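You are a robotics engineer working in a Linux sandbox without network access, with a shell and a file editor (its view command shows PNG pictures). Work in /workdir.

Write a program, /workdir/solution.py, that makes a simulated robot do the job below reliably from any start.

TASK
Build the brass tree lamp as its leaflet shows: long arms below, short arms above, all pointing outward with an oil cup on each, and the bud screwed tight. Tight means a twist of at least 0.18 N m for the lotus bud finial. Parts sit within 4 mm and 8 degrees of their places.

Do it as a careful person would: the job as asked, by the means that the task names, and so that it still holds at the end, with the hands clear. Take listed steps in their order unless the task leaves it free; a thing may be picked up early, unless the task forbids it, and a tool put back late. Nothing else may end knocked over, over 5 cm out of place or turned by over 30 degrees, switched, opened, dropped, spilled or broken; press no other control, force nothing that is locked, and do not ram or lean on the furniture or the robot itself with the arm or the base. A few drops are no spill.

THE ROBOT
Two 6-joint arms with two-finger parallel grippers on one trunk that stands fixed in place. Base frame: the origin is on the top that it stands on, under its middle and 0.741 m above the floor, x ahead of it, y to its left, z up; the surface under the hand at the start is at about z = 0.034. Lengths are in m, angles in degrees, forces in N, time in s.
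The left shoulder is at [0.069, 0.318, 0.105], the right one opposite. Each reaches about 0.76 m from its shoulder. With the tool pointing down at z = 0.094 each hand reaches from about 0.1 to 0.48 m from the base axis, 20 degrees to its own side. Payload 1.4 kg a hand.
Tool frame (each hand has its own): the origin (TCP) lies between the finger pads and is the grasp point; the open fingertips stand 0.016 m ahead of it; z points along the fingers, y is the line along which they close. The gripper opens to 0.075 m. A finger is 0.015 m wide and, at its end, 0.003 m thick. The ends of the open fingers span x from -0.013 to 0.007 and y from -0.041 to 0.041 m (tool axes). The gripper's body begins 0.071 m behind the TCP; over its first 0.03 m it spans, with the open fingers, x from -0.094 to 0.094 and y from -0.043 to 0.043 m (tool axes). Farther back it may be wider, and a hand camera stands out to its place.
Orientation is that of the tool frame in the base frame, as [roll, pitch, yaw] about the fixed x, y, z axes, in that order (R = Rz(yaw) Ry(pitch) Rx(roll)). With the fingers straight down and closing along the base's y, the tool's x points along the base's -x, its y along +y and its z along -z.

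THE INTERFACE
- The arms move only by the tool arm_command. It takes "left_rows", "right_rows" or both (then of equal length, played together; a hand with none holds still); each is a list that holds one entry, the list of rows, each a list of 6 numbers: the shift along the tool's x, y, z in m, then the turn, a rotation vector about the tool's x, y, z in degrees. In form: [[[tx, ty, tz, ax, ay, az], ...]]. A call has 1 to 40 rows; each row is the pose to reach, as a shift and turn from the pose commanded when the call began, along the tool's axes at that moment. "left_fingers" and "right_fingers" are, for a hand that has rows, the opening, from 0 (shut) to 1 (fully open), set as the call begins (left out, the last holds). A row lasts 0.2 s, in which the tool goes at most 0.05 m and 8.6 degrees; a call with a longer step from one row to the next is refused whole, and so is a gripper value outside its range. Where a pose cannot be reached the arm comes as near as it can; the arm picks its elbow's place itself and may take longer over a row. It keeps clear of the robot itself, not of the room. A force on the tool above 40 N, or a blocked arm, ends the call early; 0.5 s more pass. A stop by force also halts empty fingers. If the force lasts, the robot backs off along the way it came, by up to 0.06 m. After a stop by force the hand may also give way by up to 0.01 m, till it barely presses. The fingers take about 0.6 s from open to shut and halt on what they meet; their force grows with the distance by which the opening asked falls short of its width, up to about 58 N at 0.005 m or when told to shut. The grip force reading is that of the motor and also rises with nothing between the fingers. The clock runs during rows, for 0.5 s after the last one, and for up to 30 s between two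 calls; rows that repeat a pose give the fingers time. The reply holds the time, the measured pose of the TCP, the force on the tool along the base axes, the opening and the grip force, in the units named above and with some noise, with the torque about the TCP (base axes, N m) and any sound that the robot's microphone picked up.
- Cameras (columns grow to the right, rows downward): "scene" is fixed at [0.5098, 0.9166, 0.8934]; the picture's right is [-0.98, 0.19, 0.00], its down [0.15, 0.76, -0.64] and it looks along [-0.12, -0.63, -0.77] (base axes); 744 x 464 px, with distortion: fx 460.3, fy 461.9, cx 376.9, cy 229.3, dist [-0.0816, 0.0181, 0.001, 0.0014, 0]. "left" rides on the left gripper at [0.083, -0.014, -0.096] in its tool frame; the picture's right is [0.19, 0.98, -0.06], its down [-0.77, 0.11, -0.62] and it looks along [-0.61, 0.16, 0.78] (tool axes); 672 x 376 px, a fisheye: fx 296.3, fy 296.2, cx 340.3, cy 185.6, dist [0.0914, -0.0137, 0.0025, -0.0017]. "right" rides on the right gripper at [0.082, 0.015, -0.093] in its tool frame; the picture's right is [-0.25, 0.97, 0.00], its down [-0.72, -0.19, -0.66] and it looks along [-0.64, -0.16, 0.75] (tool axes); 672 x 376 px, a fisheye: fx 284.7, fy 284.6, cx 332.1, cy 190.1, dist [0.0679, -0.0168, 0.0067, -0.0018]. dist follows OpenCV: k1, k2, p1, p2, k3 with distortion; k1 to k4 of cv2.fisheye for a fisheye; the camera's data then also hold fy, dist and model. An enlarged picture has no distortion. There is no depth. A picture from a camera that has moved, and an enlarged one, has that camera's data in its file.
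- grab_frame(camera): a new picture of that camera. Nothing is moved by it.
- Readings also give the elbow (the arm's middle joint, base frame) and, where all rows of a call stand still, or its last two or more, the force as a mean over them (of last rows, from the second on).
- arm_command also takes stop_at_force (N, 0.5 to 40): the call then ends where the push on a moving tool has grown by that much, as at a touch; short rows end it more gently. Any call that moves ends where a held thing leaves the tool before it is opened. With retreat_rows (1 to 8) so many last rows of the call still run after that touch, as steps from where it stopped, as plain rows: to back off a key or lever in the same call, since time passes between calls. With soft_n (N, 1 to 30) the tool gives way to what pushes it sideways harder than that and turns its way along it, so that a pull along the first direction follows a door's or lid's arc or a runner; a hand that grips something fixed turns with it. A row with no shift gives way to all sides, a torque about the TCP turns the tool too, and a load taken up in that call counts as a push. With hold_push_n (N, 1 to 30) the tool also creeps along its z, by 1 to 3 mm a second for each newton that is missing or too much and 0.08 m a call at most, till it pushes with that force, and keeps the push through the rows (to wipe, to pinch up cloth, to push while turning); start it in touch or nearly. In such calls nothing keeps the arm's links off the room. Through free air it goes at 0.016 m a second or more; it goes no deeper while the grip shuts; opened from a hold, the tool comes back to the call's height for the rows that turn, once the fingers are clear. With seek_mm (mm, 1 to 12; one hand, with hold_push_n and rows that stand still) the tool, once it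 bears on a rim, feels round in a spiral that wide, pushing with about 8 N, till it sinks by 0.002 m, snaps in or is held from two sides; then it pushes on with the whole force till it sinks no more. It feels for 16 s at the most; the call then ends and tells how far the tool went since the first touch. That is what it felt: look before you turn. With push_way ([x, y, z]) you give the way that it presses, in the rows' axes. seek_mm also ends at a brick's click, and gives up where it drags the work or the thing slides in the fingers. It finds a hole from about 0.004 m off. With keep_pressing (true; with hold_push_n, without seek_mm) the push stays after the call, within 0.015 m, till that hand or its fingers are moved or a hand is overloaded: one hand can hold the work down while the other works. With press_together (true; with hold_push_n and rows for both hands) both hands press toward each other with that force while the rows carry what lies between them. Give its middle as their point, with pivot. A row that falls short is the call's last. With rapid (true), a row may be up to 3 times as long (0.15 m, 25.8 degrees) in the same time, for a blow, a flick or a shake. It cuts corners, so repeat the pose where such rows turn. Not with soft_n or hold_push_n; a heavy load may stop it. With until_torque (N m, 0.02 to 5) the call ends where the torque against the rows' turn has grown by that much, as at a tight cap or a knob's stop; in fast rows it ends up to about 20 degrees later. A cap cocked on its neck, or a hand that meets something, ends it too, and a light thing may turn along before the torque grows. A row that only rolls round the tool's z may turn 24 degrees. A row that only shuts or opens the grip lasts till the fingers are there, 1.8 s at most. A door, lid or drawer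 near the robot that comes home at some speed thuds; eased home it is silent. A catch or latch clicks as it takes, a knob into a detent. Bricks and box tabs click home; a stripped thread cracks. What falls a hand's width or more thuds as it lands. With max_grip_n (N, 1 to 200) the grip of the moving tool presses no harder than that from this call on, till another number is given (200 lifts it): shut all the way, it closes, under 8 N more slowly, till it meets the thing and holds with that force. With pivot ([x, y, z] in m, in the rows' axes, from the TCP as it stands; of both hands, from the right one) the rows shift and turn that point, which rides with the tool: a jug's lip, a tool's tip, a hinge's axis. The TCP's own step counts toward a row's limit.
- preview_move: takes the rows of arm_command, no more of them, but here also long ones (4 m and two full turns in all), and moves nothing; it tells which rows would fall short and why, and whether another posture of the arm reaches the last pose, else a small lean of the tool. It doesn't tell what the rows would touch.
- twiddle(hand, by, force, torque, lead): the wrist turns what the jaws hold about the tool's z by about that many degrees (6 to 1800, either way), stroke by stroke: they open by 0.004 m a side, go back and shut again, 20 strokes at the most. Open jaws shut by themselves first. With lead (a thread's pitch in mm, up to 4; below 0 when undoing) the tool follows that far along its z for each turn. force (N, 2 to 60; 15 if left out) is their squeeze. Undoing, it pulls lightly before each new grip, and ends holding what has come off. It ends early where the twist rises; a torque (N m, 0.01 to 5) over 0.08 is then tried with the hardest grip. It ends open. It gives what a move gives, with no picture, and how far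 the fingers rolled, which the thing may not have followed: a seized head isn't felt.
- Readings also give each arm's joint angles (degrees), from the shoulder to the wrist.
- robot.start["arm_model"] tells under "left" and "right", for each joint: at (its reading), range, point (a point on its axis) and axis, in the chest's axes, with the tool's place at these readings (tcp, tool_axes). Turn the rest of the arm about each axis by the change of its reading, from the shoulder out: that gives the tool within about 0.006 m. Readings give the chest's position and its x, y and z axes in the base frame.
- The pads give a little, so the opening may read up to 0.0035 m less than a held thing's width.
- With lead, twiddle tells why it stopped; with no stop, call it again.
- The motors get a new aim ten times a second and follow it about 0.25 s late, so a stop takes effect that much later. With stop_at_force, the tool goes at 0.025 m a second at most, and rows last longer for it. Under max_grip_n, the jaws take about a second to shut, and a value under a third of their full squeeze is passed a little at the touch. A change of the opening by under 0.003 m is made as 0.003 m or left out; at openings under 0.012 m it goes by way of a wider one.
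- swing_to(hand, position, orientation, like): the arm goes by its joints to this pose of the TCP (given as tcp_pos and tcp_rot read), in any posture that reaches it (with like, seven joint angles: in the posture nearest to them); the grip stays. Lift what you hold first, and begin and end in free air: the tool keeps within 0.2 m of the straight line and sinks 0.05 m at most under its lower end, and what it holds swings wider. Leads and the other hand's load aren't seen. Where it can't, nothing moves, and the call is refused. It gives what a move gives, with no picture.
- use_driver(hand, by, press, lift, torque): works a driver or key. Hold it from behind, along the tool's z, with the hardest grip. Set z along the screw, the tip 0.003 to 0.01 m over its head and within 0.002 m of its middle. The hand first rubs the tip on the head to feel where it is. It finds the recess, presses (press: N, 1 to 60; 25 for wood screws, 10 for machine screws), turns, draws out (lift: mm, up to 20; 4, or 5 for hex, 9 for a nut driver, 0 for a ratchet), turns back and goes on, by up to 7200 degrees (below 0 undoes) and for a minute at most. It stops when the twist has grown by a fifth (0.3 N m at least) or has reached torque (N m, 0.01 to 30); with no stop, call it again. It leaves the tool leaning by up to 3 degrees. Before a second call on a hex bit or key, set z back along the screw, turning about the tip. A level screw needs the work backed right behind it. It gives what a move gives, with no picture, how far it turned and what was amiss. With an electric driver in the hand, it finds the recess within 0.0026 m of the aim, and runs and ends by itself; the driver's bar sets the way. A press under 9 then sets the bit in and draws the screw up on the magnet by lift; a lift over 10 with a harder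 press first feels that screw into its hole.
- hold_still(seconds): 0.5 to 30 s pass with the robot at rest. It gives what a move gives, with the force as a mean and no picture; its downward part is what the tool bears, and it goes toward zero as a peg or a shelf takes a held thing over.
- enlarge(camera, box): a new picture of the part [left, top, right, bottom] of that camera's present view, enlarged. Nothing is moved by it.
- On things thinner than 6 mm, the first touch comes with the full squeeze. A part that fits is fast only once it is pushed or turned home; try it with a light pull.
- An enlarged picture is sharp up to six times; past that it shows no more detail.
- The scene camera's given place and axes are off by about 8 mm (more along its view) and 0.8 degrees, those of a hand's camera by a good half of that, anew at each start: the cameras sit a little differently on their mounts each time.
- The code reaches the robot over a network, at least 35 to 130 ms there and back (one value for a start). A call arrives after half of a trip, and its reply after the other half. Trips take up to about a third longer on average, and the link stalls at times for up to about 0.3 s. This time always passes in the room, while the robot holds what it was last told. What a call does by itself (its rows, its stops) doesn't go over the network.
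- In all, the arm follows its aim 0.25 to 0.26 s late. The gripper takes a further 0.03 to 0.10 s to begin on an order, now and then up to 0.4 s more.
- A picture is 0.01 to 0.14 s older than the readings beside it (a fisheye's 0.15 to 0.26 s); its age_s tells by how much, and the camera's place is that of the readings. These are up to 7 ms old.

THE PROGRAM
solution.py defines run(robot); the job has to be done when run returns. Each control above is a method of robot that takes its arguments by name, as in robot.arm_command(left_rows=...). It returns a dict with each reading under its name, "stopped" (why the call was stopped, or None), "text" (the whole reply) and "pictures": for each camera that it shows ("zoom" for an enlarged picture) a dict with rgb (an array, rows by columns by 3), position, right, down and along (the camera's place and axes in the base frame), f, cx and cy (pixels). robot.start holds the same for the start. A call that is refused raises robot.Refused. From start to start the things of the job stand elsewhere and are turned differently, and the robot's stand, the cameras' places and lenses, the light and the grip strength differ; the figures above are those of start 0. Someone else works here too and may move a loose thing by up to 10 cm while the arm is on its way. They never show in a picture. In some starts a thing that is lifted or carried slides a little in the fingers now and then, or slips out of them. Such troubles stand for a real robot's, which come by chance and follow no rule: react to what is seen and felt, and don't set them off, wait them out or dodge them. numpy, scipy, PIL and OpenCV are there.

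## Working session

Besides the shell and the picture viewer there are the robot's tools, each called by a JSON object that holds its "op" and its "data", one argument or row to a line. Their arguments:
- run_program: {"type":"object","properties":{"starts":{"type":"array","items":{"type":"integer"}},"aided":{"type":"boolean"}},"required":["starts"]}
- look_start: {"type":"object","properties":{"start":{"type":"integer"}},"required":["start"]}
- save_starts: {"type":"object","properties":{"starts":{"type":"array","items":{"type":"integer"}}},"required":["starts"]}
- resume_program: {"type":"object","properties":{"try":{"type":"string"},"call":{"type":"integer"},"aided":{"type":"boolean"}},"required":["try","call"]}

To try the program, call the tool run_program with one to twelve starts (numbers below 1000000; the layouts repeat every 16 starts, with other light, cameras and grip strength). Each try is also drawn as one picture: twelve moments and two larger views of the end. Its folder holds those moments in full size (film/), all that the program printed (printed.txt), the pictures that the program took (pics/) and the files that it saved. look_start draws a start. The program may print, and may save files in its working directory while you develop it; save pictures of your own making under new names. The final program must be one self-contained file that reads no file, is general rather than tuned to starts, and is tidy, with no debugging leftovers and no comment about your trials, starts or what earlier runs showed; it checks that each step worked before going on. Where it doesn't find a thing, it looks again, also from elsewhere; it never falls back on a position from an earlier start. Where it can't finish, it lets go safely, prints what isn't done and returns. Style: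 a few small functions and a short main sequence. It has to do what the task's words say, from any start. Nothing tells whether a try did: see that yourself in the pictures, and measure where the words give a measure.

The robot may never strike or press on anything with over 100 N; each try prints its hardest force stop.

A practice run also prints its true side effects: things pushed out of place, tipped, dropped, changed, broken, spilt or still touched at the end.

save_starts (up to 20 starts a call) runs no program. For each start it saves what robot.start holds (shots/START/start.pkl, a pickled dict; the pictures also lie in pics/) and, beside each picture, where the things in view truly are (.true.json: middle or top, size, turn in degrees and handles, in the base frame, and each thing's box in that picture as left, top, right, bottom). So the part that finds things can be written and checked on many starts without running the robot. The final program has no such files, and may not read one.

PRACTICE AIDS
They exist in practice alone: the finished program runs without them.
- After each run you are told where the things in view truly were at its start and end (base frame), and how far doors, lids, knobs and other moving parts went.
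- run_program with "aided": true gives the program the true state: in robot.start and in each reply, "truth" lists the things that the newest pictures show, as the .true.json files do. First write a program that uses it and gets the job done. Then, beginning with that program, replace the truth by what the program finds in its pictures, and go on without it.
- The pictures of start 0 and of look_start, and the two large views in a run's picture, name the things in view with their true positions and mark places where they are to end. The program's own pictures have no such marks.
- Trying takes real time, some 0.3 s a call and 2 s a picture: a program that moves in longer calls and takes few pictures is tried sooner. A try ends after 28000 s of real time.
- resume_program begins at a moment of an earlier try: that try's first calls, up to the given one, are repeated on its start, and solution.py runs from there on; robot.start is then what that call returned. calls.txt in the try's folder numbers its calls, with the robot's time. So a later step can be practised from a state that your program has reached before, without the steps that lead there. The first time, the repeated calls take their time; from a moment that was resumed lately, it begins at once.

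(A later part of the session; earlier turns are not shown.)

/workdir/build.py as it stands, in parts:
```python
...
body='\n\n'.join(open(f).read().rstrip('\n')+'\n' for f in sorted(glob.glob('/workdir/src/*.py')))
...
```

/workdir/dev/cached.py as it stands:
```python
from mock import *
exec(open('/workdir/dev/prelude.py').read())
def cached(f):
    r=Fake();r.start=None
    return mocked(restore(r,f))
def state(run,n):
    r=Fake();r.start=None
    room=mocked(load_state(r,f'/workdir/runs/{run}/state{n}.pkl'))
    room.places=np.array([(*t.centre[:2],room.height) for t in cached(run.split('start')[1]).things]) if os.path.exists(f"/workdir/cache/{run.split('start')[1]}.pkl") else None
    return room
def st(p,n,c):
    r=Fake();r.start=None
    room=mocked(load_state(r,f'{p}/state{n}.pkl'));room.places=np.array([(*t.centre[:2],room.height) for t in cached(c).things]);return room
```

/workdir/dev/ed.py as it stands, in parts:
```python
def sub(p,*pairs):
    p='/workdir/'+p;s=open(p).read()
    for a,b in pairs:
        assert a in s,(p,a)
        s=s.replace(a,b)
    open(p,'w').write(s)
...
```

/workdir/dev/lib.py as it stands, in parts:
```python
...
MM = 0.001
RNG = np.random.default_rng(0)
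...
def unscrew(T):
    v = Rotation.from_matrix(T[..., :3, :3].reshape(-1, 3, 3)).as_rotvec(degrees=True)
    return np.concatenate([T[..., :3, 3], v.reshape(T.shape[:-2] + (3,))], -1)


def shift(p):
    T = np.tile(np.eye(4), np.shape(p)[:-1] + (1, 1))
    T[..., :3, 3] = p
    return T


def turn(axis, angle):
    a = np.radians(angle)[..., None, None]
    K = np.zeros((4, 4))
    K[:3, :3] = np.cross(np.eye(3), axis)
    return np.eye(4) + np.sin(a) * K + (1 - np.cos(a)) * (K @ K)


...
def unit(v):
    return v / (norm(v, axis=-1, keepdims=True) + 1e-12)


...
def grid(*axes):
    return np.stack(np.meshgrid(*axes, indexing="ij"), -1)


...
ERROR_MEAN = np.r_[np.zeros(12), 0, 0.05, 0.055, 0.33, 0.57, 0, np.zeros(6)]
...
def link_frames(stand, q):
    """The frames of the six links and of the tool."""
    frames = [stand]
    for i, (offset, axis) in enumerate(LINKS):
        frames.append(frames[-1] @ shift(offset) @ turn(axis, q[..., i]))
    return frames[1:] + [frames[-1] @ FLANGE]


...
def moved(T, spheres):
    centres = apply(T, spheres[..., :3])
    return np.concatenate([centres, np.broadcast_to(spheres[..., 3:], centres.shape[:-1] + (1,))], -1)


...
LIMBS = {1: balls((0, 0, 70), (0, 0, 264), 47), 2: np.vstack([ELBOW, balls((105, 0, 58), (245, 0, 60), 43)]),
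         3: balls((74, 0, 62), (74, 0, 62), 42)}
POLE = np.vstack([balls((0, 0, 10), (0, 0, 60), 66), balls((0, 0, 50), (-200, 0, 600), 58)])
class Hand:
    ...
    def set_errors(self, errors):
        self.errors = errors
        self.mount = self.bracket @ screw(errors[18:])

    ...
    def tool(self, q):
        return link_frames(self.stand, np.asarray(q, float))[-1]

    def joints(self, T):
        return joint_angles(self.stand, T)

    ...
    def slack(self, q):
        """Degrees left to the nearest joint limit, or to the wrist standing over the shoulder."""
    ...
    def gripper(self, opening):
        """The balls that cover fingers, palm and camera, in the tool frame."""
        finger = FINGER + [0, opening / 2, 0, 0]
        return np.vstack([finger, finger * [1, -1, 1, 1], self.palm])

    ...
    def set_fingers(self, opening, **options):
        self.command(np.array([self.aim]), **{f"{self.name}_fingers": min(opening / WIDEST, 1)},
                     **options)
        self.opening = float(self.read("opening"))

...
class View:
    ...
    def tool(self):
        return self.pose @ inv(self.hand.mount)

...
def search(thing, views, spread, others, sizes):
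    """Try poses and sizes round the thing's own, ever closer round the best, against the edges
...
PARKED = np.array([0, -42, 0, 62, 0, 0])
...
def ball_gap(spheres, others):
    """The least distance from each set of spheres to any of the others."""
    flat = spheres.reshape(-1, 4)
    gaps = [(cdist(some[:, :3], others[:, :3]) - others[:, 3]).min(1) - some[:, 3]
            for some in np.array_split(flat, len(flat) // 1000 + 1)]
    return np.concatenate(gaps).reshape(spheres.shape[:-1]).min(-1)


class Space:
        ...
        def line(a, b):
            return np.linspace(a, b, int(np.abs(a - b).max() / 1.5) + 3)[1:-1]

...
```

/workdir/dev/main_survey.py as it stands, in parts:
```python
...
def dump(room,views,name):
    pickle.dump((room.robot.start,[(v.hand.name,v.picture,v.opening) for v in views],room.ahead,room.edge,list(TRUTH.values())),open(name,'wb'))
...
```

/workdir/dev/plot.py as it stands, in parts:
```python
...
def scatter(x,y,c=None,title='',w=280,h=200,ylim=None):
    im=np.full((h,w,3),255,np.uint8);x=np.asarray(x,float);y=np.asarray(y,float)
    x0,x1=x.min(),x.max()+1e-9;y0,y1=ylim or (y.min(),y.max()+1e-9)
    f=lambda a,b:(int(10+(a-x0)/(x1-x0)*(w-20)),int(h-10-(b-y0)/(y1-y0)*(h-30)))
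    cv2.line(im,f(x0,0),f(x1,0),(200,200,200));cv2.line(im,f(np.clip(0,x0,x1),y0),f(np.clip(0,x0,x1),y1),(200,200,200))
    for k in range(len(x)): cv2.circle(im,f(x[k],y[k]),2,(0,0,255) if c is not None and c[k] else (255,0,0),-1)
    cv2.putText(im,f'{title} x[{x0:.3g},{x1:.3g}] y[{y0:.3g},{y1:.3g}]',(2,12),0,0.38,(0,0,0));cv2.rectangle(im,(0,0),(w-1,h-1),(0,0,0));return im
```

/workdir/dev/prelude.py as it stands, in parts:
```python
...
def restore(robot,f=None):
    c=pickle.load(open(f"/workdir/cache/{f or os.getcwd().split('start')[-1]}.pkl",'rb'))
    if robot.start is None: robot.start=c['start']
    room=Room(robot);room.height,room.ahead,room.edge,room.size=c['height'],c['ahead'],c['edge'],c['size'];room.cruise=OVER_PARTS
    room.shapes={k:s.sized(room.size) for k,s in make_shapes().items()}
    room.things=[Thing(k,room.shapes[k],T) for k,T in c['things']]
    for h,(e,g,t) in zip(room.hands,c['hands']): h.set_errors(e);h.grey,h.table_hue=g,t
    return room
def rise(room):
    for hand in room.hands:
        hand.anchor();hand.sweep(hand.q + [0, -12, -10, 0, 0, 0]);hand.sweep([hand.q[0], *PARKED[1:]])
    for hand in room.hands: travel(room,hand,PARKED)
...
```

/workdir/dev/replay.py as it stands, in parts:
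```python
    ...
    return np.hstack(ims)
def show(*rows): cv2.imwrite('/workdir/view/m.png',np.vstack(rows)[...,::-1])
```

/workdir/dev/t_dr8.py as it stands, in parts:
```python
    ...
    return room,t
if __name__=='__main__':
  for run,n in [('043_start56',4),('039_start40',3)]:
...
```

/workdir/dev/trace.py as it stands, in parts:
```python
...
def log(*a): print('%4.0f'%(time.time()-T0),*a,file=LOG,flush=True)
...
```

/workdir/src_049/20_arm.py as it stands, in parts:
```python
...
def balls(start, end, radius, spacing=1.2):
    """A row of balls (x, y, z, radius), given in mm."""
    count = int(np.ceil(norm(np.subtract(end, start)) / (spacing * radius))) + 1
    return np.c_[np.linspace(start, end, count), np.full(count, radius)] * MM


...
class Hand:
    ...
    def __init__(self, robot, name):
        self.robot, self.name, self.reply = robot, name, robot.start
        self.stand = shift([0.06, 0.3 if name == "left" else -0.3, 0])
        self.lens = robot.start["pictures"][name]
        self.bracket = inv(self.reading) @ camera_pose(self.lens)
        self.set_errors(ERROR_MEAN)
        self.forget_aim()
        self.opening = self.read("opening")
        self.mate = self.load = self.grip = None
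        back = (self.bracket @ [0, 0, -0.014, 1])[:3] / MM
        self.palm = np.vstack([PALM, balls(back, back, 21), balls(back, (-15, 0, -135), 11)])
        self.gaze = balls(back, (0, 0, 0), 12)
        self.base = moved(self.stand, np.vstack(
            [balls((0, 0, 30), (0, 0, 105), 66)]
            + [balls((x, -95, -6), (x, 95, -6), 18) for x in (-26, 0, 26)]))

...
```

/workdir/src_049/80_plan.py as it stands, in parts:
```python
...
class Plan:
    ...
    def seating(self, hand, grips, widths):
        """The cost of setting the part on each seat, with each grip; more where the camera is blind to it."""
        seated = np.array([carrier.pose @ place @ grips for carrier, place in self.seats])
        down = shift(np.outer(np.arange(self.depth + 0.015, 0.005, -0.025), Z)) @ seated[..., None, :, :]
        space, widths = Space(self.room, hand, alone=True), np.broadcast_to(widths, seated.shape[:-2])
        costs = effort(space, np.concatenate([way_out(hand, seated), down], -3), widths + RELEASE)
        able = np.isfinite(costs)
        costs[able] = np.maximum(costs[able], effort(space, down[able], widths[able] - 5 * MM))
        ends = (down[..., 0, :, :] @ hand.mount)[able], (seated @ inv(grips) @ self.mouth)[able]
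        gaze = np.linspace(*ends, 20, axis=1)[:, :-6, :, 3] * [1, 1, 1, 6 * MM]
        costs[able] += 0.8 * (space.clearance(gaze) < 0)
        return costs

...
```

```bash
cd /workdir/dev; export OMP_NUM_THREADS=1; cat prelude.py | head -40; cat ../src/10_geometry.py | sed -n 20,90p; cat ../build.py
```

```text
import time,pickle,os,sys
np.set_printoptions(precision=2,suppress=True,linewidth=200)
def restore(robot,f=None):
    c=pickle.load(open(f"/workdir/cache/{f or os.getcwd().split('start')[-1]}.pkl",'rb'))
    if robot.start is None: robot.start=c['start']
    room=Room(robot);room.height,room.ahead,room.edge,room.size=c['height'],c['ahead'],c['edge'],c['size'];room.cruise=OVER_PARTS
    room.shapes={k:s.sized(room.size) for k,s in make_shapes().items()}
    room.things=[Thing(k,room.shapes[k],T) for k,T in c['things']]
    for h,(e,g,t) in zip(room.hands,c['hands']): h.set_errors(e);h.grey,h.table_hue=g,t
    return room
def rise(room):
    for hand in room.hands:
        hand.anchor();hand.sweep(hand.q + [0, -12, -10, 0, 0, 0]);hand.sweep([hand.q[0], *PARKED[1:]])
    for hand in room.hands: travel(room,hand,PARKED)
def save_state(room,name):
    ix={t:i for i,t in enumerate(room.things)}
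    pickle.dump(([(t.kind,t.pose,t.seat and (ix[t.seat[0]],t.seat[1]),t.lost) for t in room.things],[(ix.get(h.load),h.grip,h.opening,h.bracket,h.lens,h.errors,h.grey,h.table_hue) for h in room.hands],(room.height,room.ahead,room.edge,room.size),{k:v for k,v in room.hands[0].reply.items() if k!='pictures'}),open(name,'wb'))
def load_state(robot,path):
    ts,hs,r,reply=pickle.load(open(path,'rb'))
    robot.start=dict(robot.start or reply,pictures={'left':hs[0][4],'right':hs[1][4]})
    room=Room(robot);room.height,room.ahead,room.edge,room.size=r;room.cruise=OVER_PARTS
    room.shapes={k:s.sized(room.size) for k,s in make_shapes().items()}
    room.things=[Thing(t[0],room.shapes[t[0]],t[1]) for t in ts]
    for t,(_,_,s,l) in zip(room.things,ts): t.seat=s and (room.things[s[0]],s[1]);t.lost=l
    for h,(l,h.grip,h.opening,h.bracket,_,e,h.grey,h.table_hue) in zip(room.hands,hs):
        h.set_errors(e);h.load=None if l is None else room.things[l];h.forget_aim()
        back=(h.bracket@[0,0,-.014,1])[:3]/MM;h.palm=np.vstack([PALM,balls(back,back,21),balls(back,(-15,0,-135),11)])
    return room
X, Y, Z = np.eye(3)
MM = 0.001
RNG = np.random.default_rng(0)
first = itemgetter(0)


class Setback(Exception):
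    """A step did not work out; it may be tried again from a fresh look."""


# ---------------------------------------------------------------- poses (4 x 4, any batch shape)

def screw(v):
    """The pose made of the shift v[:3] and the rotation vector v[3:]."""
    v = np.asarray(v, float)
    T = shift(v[..., :3])
    R = Rotation.from_rotvec(v[..., 3:].reshape(-1, 3), degrees=True).as_matrix()
    T[..., :3, :3] = R.reshape(v.shape[:-1] + (3, 3))
    return T


def unscrew(T):
    v = Rotation.from_matrix(T[..., :3, :3].reshape(-1, 3, 3)).as_rotvec(degrees=True)
    return np.concatenate([T[..., :3, 3], v.reshape(T.shape[:-2] + (3,))], -1)


def shift(p):
    T = np.tile(np.eye(4), np.shape(p)[:-1] + (1, 1))
    T[..., :3, 3] = p
    return T


def turn(axis, angle):
    a = np.radians(angle)[..., None, None]
    K = np.zeros((4, 4))
    K[:3, :3] = np.cross(np.eye(3), axis)
    return np.eye(4) + np.sin(a) * K + (1 - np.cos(a)) * (K @ K)


def any_way(points):
    """Poses at the points, turned at random."""
    return screw(np.c_[points, Rotation.random(len(points), RNG).as_rotvec(degrees=True)])


def apply(T, points):
    return points @ np.swapaxes(T[..., :3, :3], -1, -2) + T[..., None, :3, 3]


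def unit(v):
    return v / (norm(v, axis=-1, keepdims=True) + 1e-12)


def through(poses, length, angle):
    """Poses on the straight way from each pose to the next, at most that length and angle apart."""
    steps = []
    for A, B in zip(poses, poses[1:]):
        move = unscrew(inv(A) @ B)
        count = int(max(norm(move[:3]) / length, norm(move[3:]) / angle)) + 1
        steps += [*A @ screw(np.outer(np.arange(1, count + 1) / count, move))]
    return np.array(steps)


def grid(*axes):
    return np.stack(np.meshgrid(*axes, indexing="ij"), -1)


def thin(points, step):
    """One of the points for each cube of that size."""
    return points[np.unique(np.round(points / step) @ [1, 1e4, 1e8], return_index=True)[1]]
import glob,sys
body='\n\n'.join(open(f).read().rstrip('\n')+'\n' for f in sorted(glob.glob('/workdir/src/*.py')))
open('/workdir/dev/lib.py','w').write(body)
if sys.argv[1:]!=['lib']:
    open('/workdir/solution.py','w').write(body+''.join('\n\n'+open(f).read() for f in sys.argv[1:]))
```

```bash
cd /workdir/dev; export OMP_NUM_THREADS=1; cat > g_gen.py <<'E'
from cached import *
room=cached(24);out=[]
for h in room.hands: h.set_errors(0*ERROR_MEAN)
nl=sum(map(len,LIMBS.values()))
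for name,target,count,opening in [('left','own',350,0.05),('left','mate',200,0.05),('left','pole',200,0.05),('right','own',200,0.05),('right','mate',100,0.05),('right','pole',100,0.05),('left','own',120,0.0),('right','mate',60,0.0)]:
    h=room.hands[name=='right'];B={'own':h.base,'mate':h.mate.base,'pole':POLE}[target];c={'own':h.stand[:3,3],'mate':h.mate.stand[:3,3],'pole':np.zeros(3)}[target];n=0
    def gaps(q):
        b=h.body(q,opening);return np.c_[ball_gap(b[:,:-nl],h.base),ball_gap(b,h.mate.base),ball_gap(b,POLE),ball_gap(b,h.mate.body(PARKED*1.,.075))]
    k=['own','mate','pole'].index(target)
    while n<count:
        a=RNG.uniform(-110,110,3000);d=turn(Z,a)[:,:3,0]
        R=turn(Z,RNG.uniform(0,360,3000))@turn(Y,np.degrees(np.arccos(RNG.uniform(-1,-0.2,3000))))@turn(Z,RNG.uniform(0,360,3000))
        z=RNG.uniform(.01,.07,3000)
        q=h.joints(shift(c+d*.12+np.outer(z,Z))@R)
        for i in np.flatnonzero(h.slack(q)>3)[:60]:
            T=shift(c+np.outer(np.arange(.3,.02,-.002),d[i])+z[i]*Z)@R[i];q=h.joints(T)
            g=gaps(q[::4])[:,k]
            if g[0]<.05 or g.min()>-.008: continue
            s=4*(np.argmax(g<.05)-1);q=q[s:s+30]
            if len(q)<30 or h.slack(q).min()<1.5: continue
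            b=h.body(q[0],opening)
            if (b[:,2]-b[:,3]).min()<0: continue
            way=np.linspace(PARKED,q[0],11)[1:]
            if gaps(np.linspace(PARKED,q[0],30)).min()<.04 or np.delete(gaps(q[::5]),k,1).min()<.04: continue
            out.append((name,target,opening,np.vstack([way,q])));n+=1
            if n>=count: break
    print(name,target,n,flush=True)
pickle.dump(out,open('/workdir/cache/guard_in.pkl','wb'))
E
time timeout 560 python3 g_gen.py
cat > main_g.py <<'E'
def run(robot):
    room=restore(robot);rise(room);res=[];last={}
    for name,target,opening,q in pickle.load(open('/workdir/cache/guard_in.pkl','rb')):
        h=room.hands[name=='right']
        if last.get(name)!=opening: h.set_fingers(opening);last[name]=opening
        try: text=robot.preview_move(**{name+'_rows':[unscrew(inv(h.aim)@h.tool(q)).tolist()]})['text']
        except robot.Refused as e: text='REFUSED '+str(e)
        res.append(text)
        if len(res)<4: print(text)
        if len(res)%50==0: pickle.dump((res,[x.bracket for x in room.hands]),open('guard.pkl','wb'))
    pickle.dump((res,[x.bracket for x in room.hands]),open('guard.pkl','wb'))
E
cd ..; python3 build.py dev/prelude.py dev/main_g.py
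```

```text
left own 350
left mate 200
left pole 200
right own 200
right mate 100
right pole 100
left own 120
right mate 60
real	0m58.964s
user	0m58.797s
sys	0m0.088s
```

{"op": "run_program", "data": {
  "starts": [24],
  "aided": true
}}

```text
start 24: the program ran to its end; ended at 76 s after 1341 calls; force stops 0; side effects: none; picture: runs/050_start24/film.png
truly, at the start (base frame, m): lamp foot middle [0.378, 0.232, 0.084], turned -116.0 degrees; large cross middle [0.48, 0.348, 0.002], turned 120.0 degrees; long lamp arm middle [0.817, 0.341, -0.001], turned -128.0 degrees; oil cup middle [0.187, 0.162, 0.007], turned 45.0 degrees; long lamp arm middle [0.643, 0.351, 0.026], turned -36.0 degrees; oil cup middle [0.42, 0.635, 0.007], turned 148.0 degrees; long lamp arm middle [0.45, 0.436, -0.001], turned -8.0 degrees; oil cup middle [0.595, 0.558, 0.007], turned 4.0 degrees; long lamp arm middle [0.605, 0.202, -0.001], turned 158.0 degrees; oil cup middle [0.661, 0.53, 0.007], turned 120.0 degrees; small cross middle [0.52, 0.156, 0.002], turned 75.0 degrees; short lamp arm middle [0.168, -0.163, -0.001], turned 144.0 degrees; oil cup middle [0.461, 0.104, 0.007], turned 81.0 degrees; short lamp arm middle [0.354, -0.148, -0.001], turned -89.0 degrees; oil cup middle [0.226, 0.243, 0.007], turned -168.0 degrees; short lamp arm middle [0.176, -0.042, -0.001], turned 125.0 degrees
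truly, at the end (base frame, m): lamp foot middle [0.378, 0.232, 0.084], turned -116.0 degrees; large cross middle [0.48, 0.348, 0.002], turned 120.0 degrees; long lamp arm middle [0.817, 0.341, -0.001], turned -128.0 degrees; oil cup middle [0.187, 0.162, 0.007], turned 45.0 degrees; long lamp arm middle [0.643, 0.351, 0.026], turned -36.0 degrees; oil cup middle [0.42, 0.635, 0.007], turned 148.0 degrees; long lamp arm middle [0.45, 0.436, -0.001], turned -8.0 degrees; oil cup middle [0.595, 0.558, 0.007], turned 4.0 degrees; long lamp arm middle [0.605, 0.202, -0.001], turned 158.0 degrees; oil cup middle [0.661, 0.53, 0.007], turned 120.0 degrees; small cross middle [0.52, 0.156, 0.002], turned 75.0 degrees; short lamp arm middle [0.168, -0.163, -0.001], turned 144.0 degrees; oil cup middle [0.461, 0.104, 0.007], turned 81.0 degrees; short lamp arm middle [0.354, -0.148, -0.001], turned -89.0 degrees; oil cup middle [0.226, 0.243, 0.007], turned -168.0 degrees; short lamp arm middle [0.176, -0.042, -0.001], turned 125.0 degrees
every row is in reach
every row is in reach
left hand would fall short: row 37, 38, 39, 40 (row 37: the arm would meet the robot's body; short by 0.004 m and 0.0 degrees; no clear posture reaches the last pose from here; it does with the tool turned by [-3.0, 13.0, 6.0] degrees about the base axes)
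```

```bash
cd /workdir/dev; export OMP_NUM_THREADS=1; cat > g_an.py <<'E'
from cached import *
import re
room=cached(24)
for h in room.hands: h.set_errors(0*ERROR_MEAN)
nl=sum(map(len,LIMBS.values()))
S=pickle.load(open('/workdir/cache/guard_in.pkl','rb'));res,_=pickle.load(open('/workdir/runs/050_start24/guard.pkl','rb'))
D=[]
for (name,target,opening,q),t in zip(S,res):
    m=re.search(r"\(row (\d+): ([^;]*); short by ([\d.]+)",t)
    if m and 'body' not in m.group(2): continue
    k=int(m.group(1))-1 if m else None
    if m and k<11: print('early',name,target,t[:150]);continue
    D.append((room.hands[name=='right'],target,opening,q[10:],None if k is None else k-10,float(m.group(3)) if m else 0))
if __name__=='__main__':
    print(Counter(re.sub(r'[\d.]+','',t.split('(row')[-1].split(';')[0]) for t in res))
    for key in dict.fromkeys((d[0].name,d[1],d[2]) for d in D):
        g=[];n=0
        for h,target,opening,q,k,short in D:
            if (h.name,target,opening)!=key: continue
            n+=1
            if k is None: continue
            b=h.body(q[max(k-2,0)],opening);g.append(ball_gap(b[:-nl] if target=='own' else b,{'own':h.base,'mate':h.mate.base,'pole':POLE}[target])*1e3)
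        print(key,n,len(g),np.percentile(g,[0,10,25,50,75,90,100]).round(0) if g else '')
E
python3 g_an.py
```

```text
early left own left hand would fall short: row 10, 36, 37, 38, 39, 40 (row 10: the arm would meet the robot's body; short by 0.038 m and 269.0 degrees; no clear post
early left own left hand would fall short: row 10, 24, 25, 26, 27, 28, 29, 30, 31, 32, 33, 34, 35, 36, 37, 38, 39, 40 (row 10: the arm would meet the robot's body; s
early left own left hand would fall short: row 10, 25, 26, 27, 28, 29, 30, 31, 32, 33, 34, 35, 36, 37, 38, 39, 40 (row 10: the arm would meet the robot's body; short
early left own left hand would fall short: row 9, 21, 22, 23, 24, 25, 26, 27, 28, 29, 30, 31, 32, 33, 34, 35, 36, 37, 38, 39, 40 (row 9: the arm would meet the robot
early left own left hand would fall short: row 10, 38, 39, 40 (row 10: the arm would meet the robot's body; short by 0.021 m and 255.0 degrees; no clear posture reac
early left pole left hand would fall short: row 10 (row 10: the arm would meet the robot's body; short by 0.02 m and 222.0 degrees; another posture of the arm reaches
early left pole left hand would fall short: row 10 (row 10: the arm would meet the robot's body; short by 0.026 m and 271.0 degrees; another posture of the arm reache
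early right own right hand would fall short: row 10, 40 (row 10: the arm would meet the robot's body; short by 0.026 m and 248.0 degrees; no clear posture reaches the
early left own left hand would fall short: row 10, 24, 25, 26, 27, 28, 29, 30, 31, 32, 33, 34, 35, 36, 37, 38, 39, 40 (row 10: the arm would meet the robot's body; s
early left own left hand would fall short: row 10, 29, 30, 31, 32, 33, 34, 35, 36, 37, 38, 39, 40 (row 10: the arm would meet the robot's body; short by 0.007 m and 
early left own left hand would fall short: row 10, 32, 33, 34, 35, 36, 37, 38, 39, 40 (row 10: the arm would meet the robot's body; short by 0.021 m and 253.0 degree
early left own left hand would fall short: row 10, 37, 38, 39, 40 (row 10: the arm would meet the robot's body; short by 0.025 m and 254.0 degrees; no clear posture 
early left own left hand would fall short: row 10, 26, 27, 28, 29, 30, 31, 32, 33, 34, 35, 36, 37, 38, 39, 40 (row 10: the arm would meet the robot's body; short by 
early left own left hand would fall short: row 10, 32, 33, 34, 35, 36, 37, 38, 39, 40 (row 10: the arm would meet the robot's body; short by 0.02 m and 227.0 degrees
early left own left hand would fall short: row 9, 33, 34, 35, 36, 37, 38, 39, 40 (row 9: the arm would meet the robot's body; short by 0.023 m and 238.0 degrees; no 
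Counter({'every row is in reach': 917, " : the arm would meet the robot's body": 338, ' : the arm would meet the other arm': 63, ' : joint  at its end ( is at the shoulder)': 12})
('left', 'own', 0.05) 339 134 [-3.  3.  6. 13. 24. 32. 42.]
('left', 'mate', 0.05) 157 38 [-2.  8. 13. 22. 30. 33. 50.]
('left', 'pole', 0.05) 196 0 
('right', 'own', 0.05) 196 79 [-2.  3.  5. 14. 26. 37. 47.]
('right', 'mate', 0.05) 86 26 [ 4. 10. 14. 21. 30. 41. 45.]
('right', 'pole', 0.05) 100 0 
('left', 'own', 0.0) 112 28 [ 2.  9. 13. 21. 26. 32. 51.]
('right', 'mate', 0.0) 54 18 [ 5.  8. 20. 26. 35. 39. 47.]
```

```bash
cd /workdir/dev; export OMP_NUM_THREADS=1; cat > g_fit.py <<'E'
from g_an import *
from scipy.optimize import least_squares
Tb=[];Tf=[];info=[]
for h,target,opening,q,k,short in D:
    if target=='pole': continue
    S_=inv(h.stand if target=='own' else h.mate.stand);T=S_@h.tool(q)
    if k is None: Tf+=[T[-1]]
    else:
        B=T[k].copy();B[:3,3]+=unit((T[0]-T[1])[:3,3])*short;Tb.append(B);info.append((h,target,opening,q[max(k-2,0)]))
Tb=np.array(Tb);Tf=np.array(Tf)
if __name__=='__main__':
  print(len(Tb),len(Tf))
  rows=[]
  for T,(h,target,o,q) in zip(Tb,info):
    g=h.gripper(o);a=moved(T,g);b=moved(inv(h.stand),h.base)
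    d=cdist(a[:,:3],b[:,:3])-a[:,3:]-b[:,3];i,j=np.unravel_index(d.argmin(),d.shape)
    rows.append((round(d.min()*1e3),h.name,target,o,(g[i]*1e3).round().astype(int).tolist(),(b[j]*1e3).round().astype(int).tolist(),'tcp',(T[:3,3]*1e3).round().astype(int).tolist(),round(norm(T[:2,3])*1e3),'base in tool',(inv(T)@[0,0,.07,1]*1e3)[:3].round().astype(int).tolist()))
  for r in sorted(rows,reverse=True)[::6]: print(*r)
E
python3 g_fit.py | grep -v early
```

```text
323 621
52 left own 0.0 [89, -17, -104, 21] [0, 0, 105, 66] tcp [113, 54, 67] 125 base in tool [76, 99, 8]
42 right mate 0.05 [-5, 27, 14, 2] [0, -95, -6, 18] tcp [-2, -146, 58] 146 base in tool [-22, 142, 27]
40 right own 0.05 [88, 13, -101, 21] [0, 0, 105, 66] tcp [-17, -130, 62] 131 base in tool [101, 79, 28]
38 right mate 0.0 [4, 2, 14, 2] [0, 0, 30, 66] tcp [47, -107, 60] 117 base in tool [52, 54, 90]
37 left own 0.05 [89, -17, -104, 21] [0, -95, -6, 18] tcp [91, -242, 51] 259 base in tool [125, 1, -228]
35 right mate 0.0 [4, -2, 14, 2] [0, 0, 30, 66] tcp [49, -101, 65] 112 base in tool [21, -60, 92]
34 left own 0.05 [-8, 38, -61, 13] [0, 0, 105, 66] tcp [-12, 141, 67] 141 base in tool [39, 135, 0]
33 left own 0.0 [4, 2, 14, 2] [0, 0, 30, 66] tcp [102, 6, 60] 102 base in tool [62, 81, 10]
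32 left own 0.05 [-5, 27, 14, 2] [26, 95, -6, 18] tcp [58, 113, 62] 127 base in tool [75, 99, 29]
31 left own 0.05 [4, -27, 14, 2] [26, 95, -6, 18] tcp [36, 131, 43] 136 base in tool [41, -126, 39]
31 left mate 0.05 [-9, -27, 8, 2] [26, 95, -6, 18] tcp [17, 144, 56] 145 base in tool [73, -124, 26]
29 left own 0.05 [4, 27, 14, 2] [26, -95, -6, 18] tcp [22, -130, 52] 132 base in tool [112, -70, 16]
28 right mate 0.05 [-5, -27, 14, 2] [26, -95, -6, 18] tcp [60, -94, 61] 112 base in tool [65, 31, 86]
27 right own 0.05 [-8, 38, -61, 13] [0, 0, 105, 66] tcp [27, -135, 59] 138 base in tool [45, 129, -24]
26 right mate 0.05 [4, 27, 14, 2] [26, -95, -6, 18] tcp [52, -120, 33] 131 base in tool [-30, -113, 70]
25 left own 0.05 [-4, -35, -44, 10] [0, 0, 105, 66] tcp [65, -106, 65] 125 base in tool [14, -123, 16]
24 right mate 0.05 [-5, 27, 14, 2] [26, -95, -6, 18] tcp [22, -140, 52] 142 base in tool [95, 104, 23]
24 left own 0.05 [-47, -35, -44, 10] [26, 95, -6, 18] tcp [-31, 148, 53] 151 base in tool [49, -141, -29]
23 right mate 0.0 [4, 2, 14, 2] [0, 0, 30, 66] tcp [54, -83, 65] 99 base in tool [28, 39, 86]
23 left mate 0.05 [4, -27, 14, 2] [0, 0, 105, 66] tcp [56, 89, 67] 105 base in tool [70, -48, 62]
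22 left own 0.0 [-5, 2, 14, 2] [0, 0, 30, 66] tcp [61, -77, 49] 98 base in tool [13, 94, 31]
21 right mate 0.05 [4, 27, 14, 2] [0, 0, 30, 66] tcp [53, -101, 55] 114 base in tool [51, 78, 68]
21 left own 0.0 [89, -17, -104, 21] [0, 0, 105, 66] tcp [121, -52, 62] 132 base in tool [78, -106, -3]
20 right mate 0.05 [-72, 38, -61, 13] [0, 0, 105, 66] tcp [93, -86, 52] 127 base in tool [-122, 25, 29]
20 left own 0.05 [-9, -27, 8, 2] [0, 0, 30, 66] tcp [71, 91, 45] 116 base in tool [-28, -112, 27]
19 left own 0.05 [-8, -38, -61, 13] [0, 0, 105, 66] tcp [59, 115, 57] 129 base in tool [-34, -125, -11]
18 right own 0.05 [-32, -31, -22, 6] [0, 0, 30, 66] tcp [119, 2, 36] 119 base in tool [-54, -111, 4]
17 left own 0.05 [89, -17, -104, 21] [0, 0, 105, 66] tcp [10, 135, 51] 135 base in tool [82, -108, -18]
17 left mate 0.05 [0, -27, 14, 2] [0, 0, 30, 66] tcp [75, 80, 57] 110 base in tool [-32, -90, 56]
16 left own 0.05 [-8, 38, -61, 13] [0, 0, 105, 66] tcp [65, 113, 59] 130 base in tool [-8, 130, -8]
15 left own 0.0 [89, -17, -104, 21] [0, 0, 105, 66] tcp [99, -5, 49] 99 base in tool [98, -1, 24]
14 left own 0.0 [4, 2, 14, 2] [-26, 95, -6, 18] tcp [-10, 127, 25] 127 base in tool [61, 115, -35]
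13 left own 0.05 [0, -27, 14, 2] [26, -95, -6, 18] tcp [60, -119, 31] 133 base in tool [6, -137, -17]
12 right own 0.05 [4, 27, 14, 2] [0, 0, 30, 66] tcp [98, -3, 61] 98 base in tool [78, 53, 30]
12 left own 0.05 [-8, -38, -61, 13] [0, 0, 105, 66] tcp [77, -81, 61] 112 base in tool [35, -107, 3]
11 left own 0.0 [4, -2, 14, 2] [0, 0, 30, 66] tcp [69, -49, 41] 85 base in tool [42, -80, -4]
10 right mate 0.05 [-72, -38, -61, 13] [0, 0, 105, 66] tcp [145, -81, 47] 166 base in tool [-154, -62, -23]
10 left mate 0.05 [89, -17, -104, 21] [26, 74, -6, 18] tcp [192, 50, 57] 198 base in tool [90, -125, -126]
9 left own 0.05 [-8, 28, -88, 20] [0, 0, 105, 66] tcp [118, 90, 39] 148 base in tool [-8, 131, -75]
8 right mate 0.05 [-5, -27, 14, 2] [0, 0, 30, 66] tcp [59, -82, 49] 101 base in tool [-42, -85, 40]
8 left own 0.05 [-15, -28, 0, 3] [26, 95, -6, 18] tcp [18, 140, 27] 141 base in tool [30, -143, -20]
7 left own 0.05 [-8, -38, -61, 13] [0, 0, 105, 66] tcp [96, -51, 36] 109 base in tool [41, -105, -19]
6 right own 0.05 [-4, -35, -44, 10] [0, 0, 105, 66] tcp [78, 65, 68] 101 base in tool [46, -89, -14]
6 left own 0.05 [-8, 38, -61, 13] [0, 0, 105, 66] tcp [109, 23, 52] 111 base in tool [29, 109, -7]
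5 right own 0.05 [4, -27, 14, 2] [0, 0, 30, 66] tcp [93, -2, 40] 93 base in tool [65, -71, -14]
5 left own 0.05 [2, 28, -4, 3] [0, 0, 30, 66] tcp [94, 31, 23] 99 base in tool [65, 80, -35]
5 left own 0.05 [-8, -38, -61, 13] [0, 0, 105, 66] tcp [74, 96, 58] 121 base in tool [32, -115, -23]
4 right own 0.05 [-24, -38, -61, 13] [0, 0, 105, 66] tcp [108, 76, 61] 132 base in tool [-16, -127, -34]
4 left own 0.05 [0, 31, -22, 6] [0, 0, 105, 66] tcp [73, 54, 67] 91 base in tool [51, 70, 27]
3 right own 0.05 [-8, 38, -61, 13] [0, 0, 105, 66] tcp [104, 74, 57] 128 base in tool [8, 124, -33]
3 left own 0.05 [-8, -38, -61, 13] [0, 0, 105, 66] tcp [100, -34, 36] 106 base in tool [1, -111, -12]
2 left own 0.05 [-8, 38, -61, 13] [0, 0, 105, 66] tcp [85, 70, 41] 110 base in tool [29, 107, -26]
1 left own 0.0 [4, 2, 14, 2] [0, 0, 30, 66] tcp [70, -12, 68] 71 base in tool [39, 55, 22]
-2 right own 0.05 [88, 13, -101, 21] [0, 0, 105, 66] tcp [155, -123, 30] 198 base in tool [175, 18, -100]
```

```bash
cd /workdir/dev; export OMP_NUM_THREADS=1; cat > g_fit.py <<'E'
from g_an import *
from scipy.optimize import least_squares
B=[];F=[]
for h,target,opening,q,k,short in D:
    if target=='pole': continue
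    T=h.tool(q);j=-1 if k is None else max(k-2,0)
    L=link_frames(h.stand,q[j]) if target=='own' else link_frames(h.mate.stand,PARKED*1.)
    P=T[-1 if k is None else k].copy()
    if k is not None: P[:3,3]+=unit((T[0]-T[1])[:3,3])*short
    (F if k is None else B).append((P,L,h,target,opening))
if __name__=='__main__':
    import matplotlib;matplotlib.use('Agg');import matplotlib.pyplot as plt
    fig,ax=plt.subplots(2,3,figsize=(18,11))
    for data,c in ((F,'0.7'),(B,None)):
        s=np.array([(inv(P)@L[1])[:3,3]*[1,1 if h.name=='left' else -1,1] for P,L,h,t,o in data])*1e3
        w=np.array([(inv(L[0])@P)[:3,3] for P,L,h,t,o in data])*1e3
        col=c or ['r' if t=='own' else 'b' for P,L,h,t,o in data]
        ax[0,0].scatter(s[:,0],s[:,2],c=col,s=8);ax[0,1].scatter(s[:,0],s[:,1],c=col,s=8);ax[0,2].scatter(np.hypot(s[:,0],s[:,1]),s[:,2],c=col,s=8)
        ax[1,0].scatter(w[:,0],w[:,1],c=col,s=8);ax[1,1].scatter(np.hypot(w[:,0]-20,w[:,1]),w[:,2],c=col,s=8)
    for a in ax.flat: a.set_aspect(1);a.grid()
    plt.tight_layout();plt.savefig('/workdir/view/m.png',dpi=80)
E
python3 g_fit.py | grep -v early
```

```text
Traceback (most recent call last):
  File "/workdir/dev/g_fit.py", line 12, in <module>
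    import matplotlib;matplotlib.use('Agg');import matplotlib.pyplot as plt
    ^^^^^^^^^^^^^^^^^
ModuleNotFoundError: No module named 'matplotlib'
```

```bash
cd /workdir/dev; export OMP_NUM_THREADS=1; sed -i '/^if __name__/,$d' g_fit.py; cat > g_fit2.py <<'E'
from g_fit import *
im=np.full((1000,1500,3),255,np.uint8)
def pt(i,j,x,y,c): 
    for a,b,cc in zip(x,y,c): cv2.circle(im,(int(250+500*j+a),int(250+500*i-b)),2,cc,-1)
for i in range(2):
  for j in range(3):
    for k in range(-200,201,50):
        cv2.line(im,(250+500*j+k,500*i+20),(250+500*j+k,500*i+480),(0,0,0) if k==0 else (230,230,230));cv2.line(im,(20+500*j,500*i+250+k),(480+500*j,500*i+250+k),(0,0,0) if k==0 else (230,230,230))
for data,c in ((F,(170,170,170)),(B,None)):
    s=np.array([(inv(P)@L[1])[:3,3]*[1,1 if h.name=='left' else -1,1] for P,L,h,t,o in data])*1e3
    w=np.array([(inv(L[0])@P)[:3,3] for P,L,h,t,o in data])*1e3
    v=np.array([(inv(L[0])@P@h.bracket)[:3,3] for P,L,h,t,o in data])*1e3
    col=[c or ((0,0,255) if t=='own' else (255,0,0)) for P,L,h,t,o in data]
    pt(0,0,s[:,0],s[:,2],col);pt(0,1,s[:,0],s[:,1],col);pt(0,2,np.hypot(s[:,0],s[:,1]),s[:,2],col)
    pt(1,0,w[:,0],w[:,1],col);pt(1,1,np.hypot(w[:,0],w[:,1]),w[:,2],col);pt(1,2,np.hypot(v[:,0],v[:,1]),v[:,2],col)
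cv2.imwrite('/workdir/view/m.png',im)
E
python3 g_fit2.py | grep -v early
```

```text
(no output)
```

View /workdir/view/m.png

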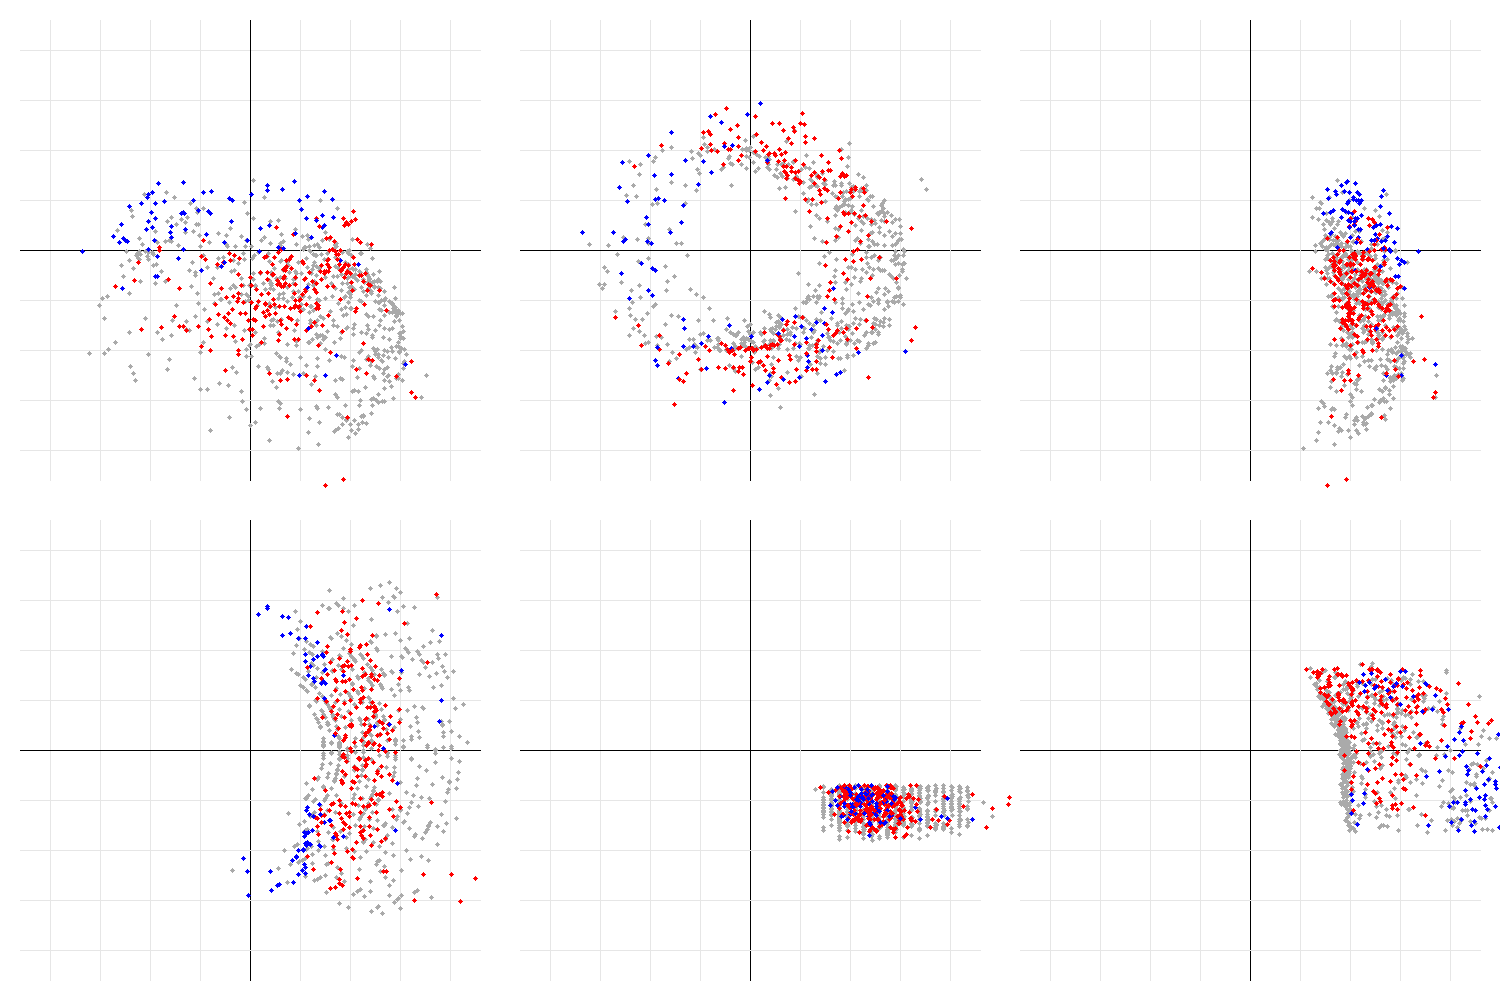

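```bash
cd /workdir/dev; export OMP_NUM_THREADS=1; cat > g_fit3.py <<'E'
from g_fit import *
ALL=B+F;nb=len(B)
M0=np.array([inv(L[0])@P for P,L,h,t,o in ALL]);M1=np.array([inv(L[1])@P for P,L,h,t,o in ALL])
MS=np.array([inv((h if t=='own' else h.mate).stand)@P for P,L,h,t,o in ALL])
G=np.array([h.gripper(o) for P,L,h,t,o in ALL]);side=np.array([1 if h.name=='left' else -1 for P,L,h,t,o in ALL])
def report(name,g,x):
    print(name,'bound',np.percentile(g[:nb],[0,5,25,50,75,95,100]).round(0),'free',np.percentile(g[nb:],[0,2,5,25]).round(0),x.round(0).tolist(),flush=True)
def solve(name,f,x0):
    r=least_squares(lambda x:(lambda g:np.r_[g[:nb],g[nb:].clip(None,0)])(f(x)),np.array(x0,float),loss='soft_l1',f_scale=3,max_nfev=40);report(name+' %.0f'%r.cost,f(r.x),r.x);return r.x
def mv(M,G): return (G[...,:3]@M[:,:3,:3].swapaxes(1,2)+M[:,None,:3,3])*1e3
if __name__=='__main__':
  for nm,M in (('link0',M0),('link1',M1),('stand',MS)):
    W=mv(M,G);R=G[...,3]*1e3;z=105*(nm=='stand')
    def f(x): return np.min([(norm(W-s[:3],axis=-1)-R).min(1)-s[3] for s in x.reshape(-1,4)],0)
    solve(nm+' 1',f,[10,0,z,80]);solve(nm+' 3',f,[10,30,z,60,10,-30,z,60,10,0,z+50,70])
    def f(x):
        g=x[8:].reshape(-1,4);W=mv(M,g*np.c_[side*0+1,side,side*0+1,side*0+1][:,None]*MM)
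        return np.min([(norm(W-s[:3],axis=-1)-g[:,3]).min(1)-s[3] for s in x[:8].reshape(-1,4)],0)
    solve(nm+' free',f,[10,20,z,60,10,-20,z,60, 0,20,0,20,0,-20,0,20,0,30,-60,30,0,-30,-60,30,-60,0,-70,40,85,-15,-100,30])
E
timeout 550 python3 g_fit3.py | grep -v early
```

```text
link0 1 18073 bound [-10.  -3.   4.  14.  27.  41.  50.] free [-20. -15. -13.  -5.] [-17.0, -1.0, -19.0, 88.0]
link0 3 14490 bound [-16.  -3.   1.  10.  25.  39.  47.] free [-18. -13. -10.  -3.] [-0.0, 5.0, -20.0, 71.0, 14.0, -74.0, -68.0, 36.0, -2.0, -1.0, 41.0, 58.0]
link0 free 13742 bound [-54.  -6.   1.   8.  20.  36.  59.] free [-49. -18. -12.  -3.] [8.0, 9.0, -17.0, 52.0, 2.0, -3.0, -7.0, 59.0, 30.0, 55.0, 77.0, 30.0, 22.0, -27.0, 52.0, 5.0, 2.0, 57.0, -55.0, 7.0, -9.0, -41.0, -43.0, 18.0, -43.0, -0.0, -69.0, 64.0, 71.0, -15.0, -88.0, 38.0]
link1 1 18436 bound [-10.  -4.   3.  15.  28.  46.  59.] free [-18. -13. -12.  -5.] [-32.0, -1.0, 9.0, 81.0]
link1 3 7489 bound [-17.  -8.  -1.   4.  10.  20.  56.] free [-31. -12.  -9.  -1.] [116.0, 7.0, 48.0, 0.0, -188.0, -1.0, -36.0, 179.0, 108.0, -51.0, 53.0, 3.0]
link1 free 5354 bound [-43.  -7.  -1.   1.   4.  23.  65.] free [-39. -11.  -5.  -0.] [-25.0, -3.0, 259.0, 221.0, 20.0, 265.0, -47.0, 14.0, 3.0, -15.0, 15.0, 93.0, -47.0, 15.0, -37.0, 77.0, -24.0, 56.0, -21.0, 8.0, -16.0, -3.0, -238.0, 26.0, -42.0, -0.0, -226.0, 50.0, -93.0, -51.0, -57.0, -29.0]
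stand 1 12313 bound [-25. -10.   0.   7.  13.  31.  63.] free [-40. -18. -14.  -2.] [-55.0, -2.0, -39.0, 146.0]
stand 3 3313 bound [-18.  -4.  -0.   2.   4.  12.  34.] free [-19.  -8.  -6.  -0.] [2.0, 72.0, 37.0, 43.0, 4.0, -71.0, 38.0, 44.0, 3.0, 1.0, 115.0, 63.0]
stand free 8593 bound [-31.  -9.  -1.   3.   9.  30.  64.] free [-36. -15. -11.   0.] [5.0, 62.0, 26.0, 9.0, -11.0, -44.0, 24.0, 29.0, -3.0, 20.0, 5.0, 52.0, 3.0, -22.0, 24.0, 36.0, 5.0, 33.0, -0.0, 48.0, -7.0, -31.0, -22.0, 63.0, -39.0, 1.0, -69.0, 99.0, 54.0, -1.0, -107.0, 82.0]
```

```bash
cd /workdir/dev; export OMP_NUM_THREADS=1; cat > g_fit4.py <<'E'
from g_fit3 import *
W=mv(MS,G);W0=mv(M0,G);R=G[...,3]*1e3
def box(W,c,e,r): return (norm((np.abs(W-c)-np.abs(e)).clip(0),axis=-1)-R).min(1)-r
solve('box',lambda x:box(W,[x[0],0,0],x[1:4],x[4]),[0,10,80,40,35])
solve('box+ball',lambda x:np.minimum(box(W,[x[0],0,0],x[1:4],x[4]),box(W,[0,0,x[5]],[0,0,0],x[6])),[0,10,80,40,35,115,63])
solve('box+cap0',lambda x:np.minimum(box(W,[x[0],0,0],x[1:4],x[4]),box(W0,[x[7],0,x[5]],[0,x[8],0],x[6])),[0,10,80,40,35,10,50,10,10])
solve('cap+ball',lambda x:np.minimum(box(W,[0,0,x[0]],[0,x[1],0],x[2]),box(W,[0,0,x[3]],[0,0,0],x[4])),[37,72,43,115,63])
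solve('2cap+ball',lambda x:np.minimum(box(W,[0,0,x[0]],[x[5],x[1],0],x[2]),box(W,[0,0,x[3]],[0,0,0],x[4])),[37,72,43,115,63,10])
E
timeout 550 python3 g_fit4.py | grep -v early
```

```text
box 7955 bound [-17.  -6.  -1.   1.   7.  41.  69.] free [-20.  -9.  -7.   2.] [1.0, -1.0, 66.0, 36.0, 49.0]
box+ball 3387 bound [-18.  -5.   0.   2.   4.  11.  35.] free [-20.  -8.  -6.  -1.] [2.0, 8.0, 78.0, 41.0, 35.0, 114.0, 65.0]
box+cap0 3360 bound [-18.  -5.  -0.   2.   4.  11.  34.] free [-20.  -9.  -6.  -1.] [2.0, 9.0, 78.0, 41.0, 34.0, 12.0, 55.0, 12.0, -0.0]
cap+ball 3457 bound [-18.  -4.   0.   2.   4.  12.  34.] free [-19.  -8.  -6.  -1.] [36.0, 69.0, 46.0, 114.0, 65.0]
2cap+ball 3291 bound [-18.  -4.  -0.   2.   4.  11.  34.] free [-20.  -8.  -5.  -1.] [41.0, 79.0, 33.0, 114.0, 65.0, 11.0]
```

```bash
cd /workdir/dev; export OMP_NUM_THREADS=1; python3 - <<'E'
from ed import *
sub('src/20_arm.py',("""[balls((0, 0, 30), (0, 0, 105), 66)]
""","""[balls((0, 0, 30), (0, 0, 120), 66), balls((0, -70, 40), (0, 70, 40), 54, 0.5)]
"""))
sub('src/80_plan.py',("np.outer(np.arange(self.depth + 0.015, 0.005, -0.025), Z)","np.outer([*np.arange(self.depth + 0.015, 0.005, -0.025), 0], Z)"))
E
cd ..; python3 build.py lib; cd dev; python3 g_an.py | grep -v early;  timeout 300 python3 - <<'E'
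from cached import *
import re,glob
room=st('/workdir/runs/049_start102',22,24);o=[]
for f in sorted(glob.glob('/workdir/runs/*/log.txt')):
    for l in open(f):
        if "robot's body" in l and 'TEXT' in l:
            m=re.findall(r'\[([-\d., ]+)\]',l)
            if len(m)<2: continue
            name='left' if 'left hand out' in l else 'right';h=room.hands[name=='right']
            q=np.array(eval(m[-2]));qm=np.array(eval(m[-1]))
            body=h.body(q,0.055);front=body[:-sum(map(len, LIMBS.values()))]
            o.append((f.split('/')[3][:3],round(ball_gap(front,h.base)*1e3),round(ball_gap(body,h.mate.base)*1e3-10)))
print(o)
E
```

```text
Counter({'every row is in reach': 917, " : the arm would meet the robot's body": 338, ' : the arm would meet the other arm': 63, ' : joint  at its end ( is at the shoulder)': 12})
('left', 'own', 0.05) 339 134 [-22. -11.  -9.  -7.   0.   4.  18.]
('left', 'mate', 0.05) 157 38 [-28. -13.  -7.  -7.  -5.  -4.   4.]
('left', 'pole', 0.05) 196 0 
('right', 'own', 0.05) 196 79 [-15. -10.  -9.  -7.   0.   4.  13.]
('right', 'mate', 0.05) 86 26 [-27.  -9.  -8.  -7.  -6.  -5.   0.]
('right', 'pole', 0.05) 100 0 
('left', 'own', 0.0) 112 28 [-16. -12. -11.  -7.   3.  12.  30.]
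('right', 'mate', 0.0) 54 18 [-8. -8. -7. -7. -6. -5. -5.]
[('029', -16, 437), ('030', 254, -10), ('030', 247, -10), ('030', 251, -10), ('030', 250, -9), ('030', 255, -10), ('030', 253, -9), ('030', 253, -9), ('030', 252, -10), ('030', 252, -9), ('030', 255, -10), ('039', 257, -18), ('039', -4, 268), ('039', -3, 273), ('039', -3, 270), ('039', -2, 270), ('039', -2, 269), ('039', -3, 271), ('039', -3, 268), ('039', -3, 273), ('039', 287, -15), ('040', 252, -11), ('040', 252, -11), ('041', -10, 288), ('041', -8, 287), ('041', -8, 283), ('041', -8, 280), ('041', -9, 296), ('041', -9, 284), ('041', -9, 290), ('041', -7, 250), ('043', -10, 276), ('043', -7, 245), ('049', -6, 212), ('049', -6, 212), ('049', -6, 212)]
```

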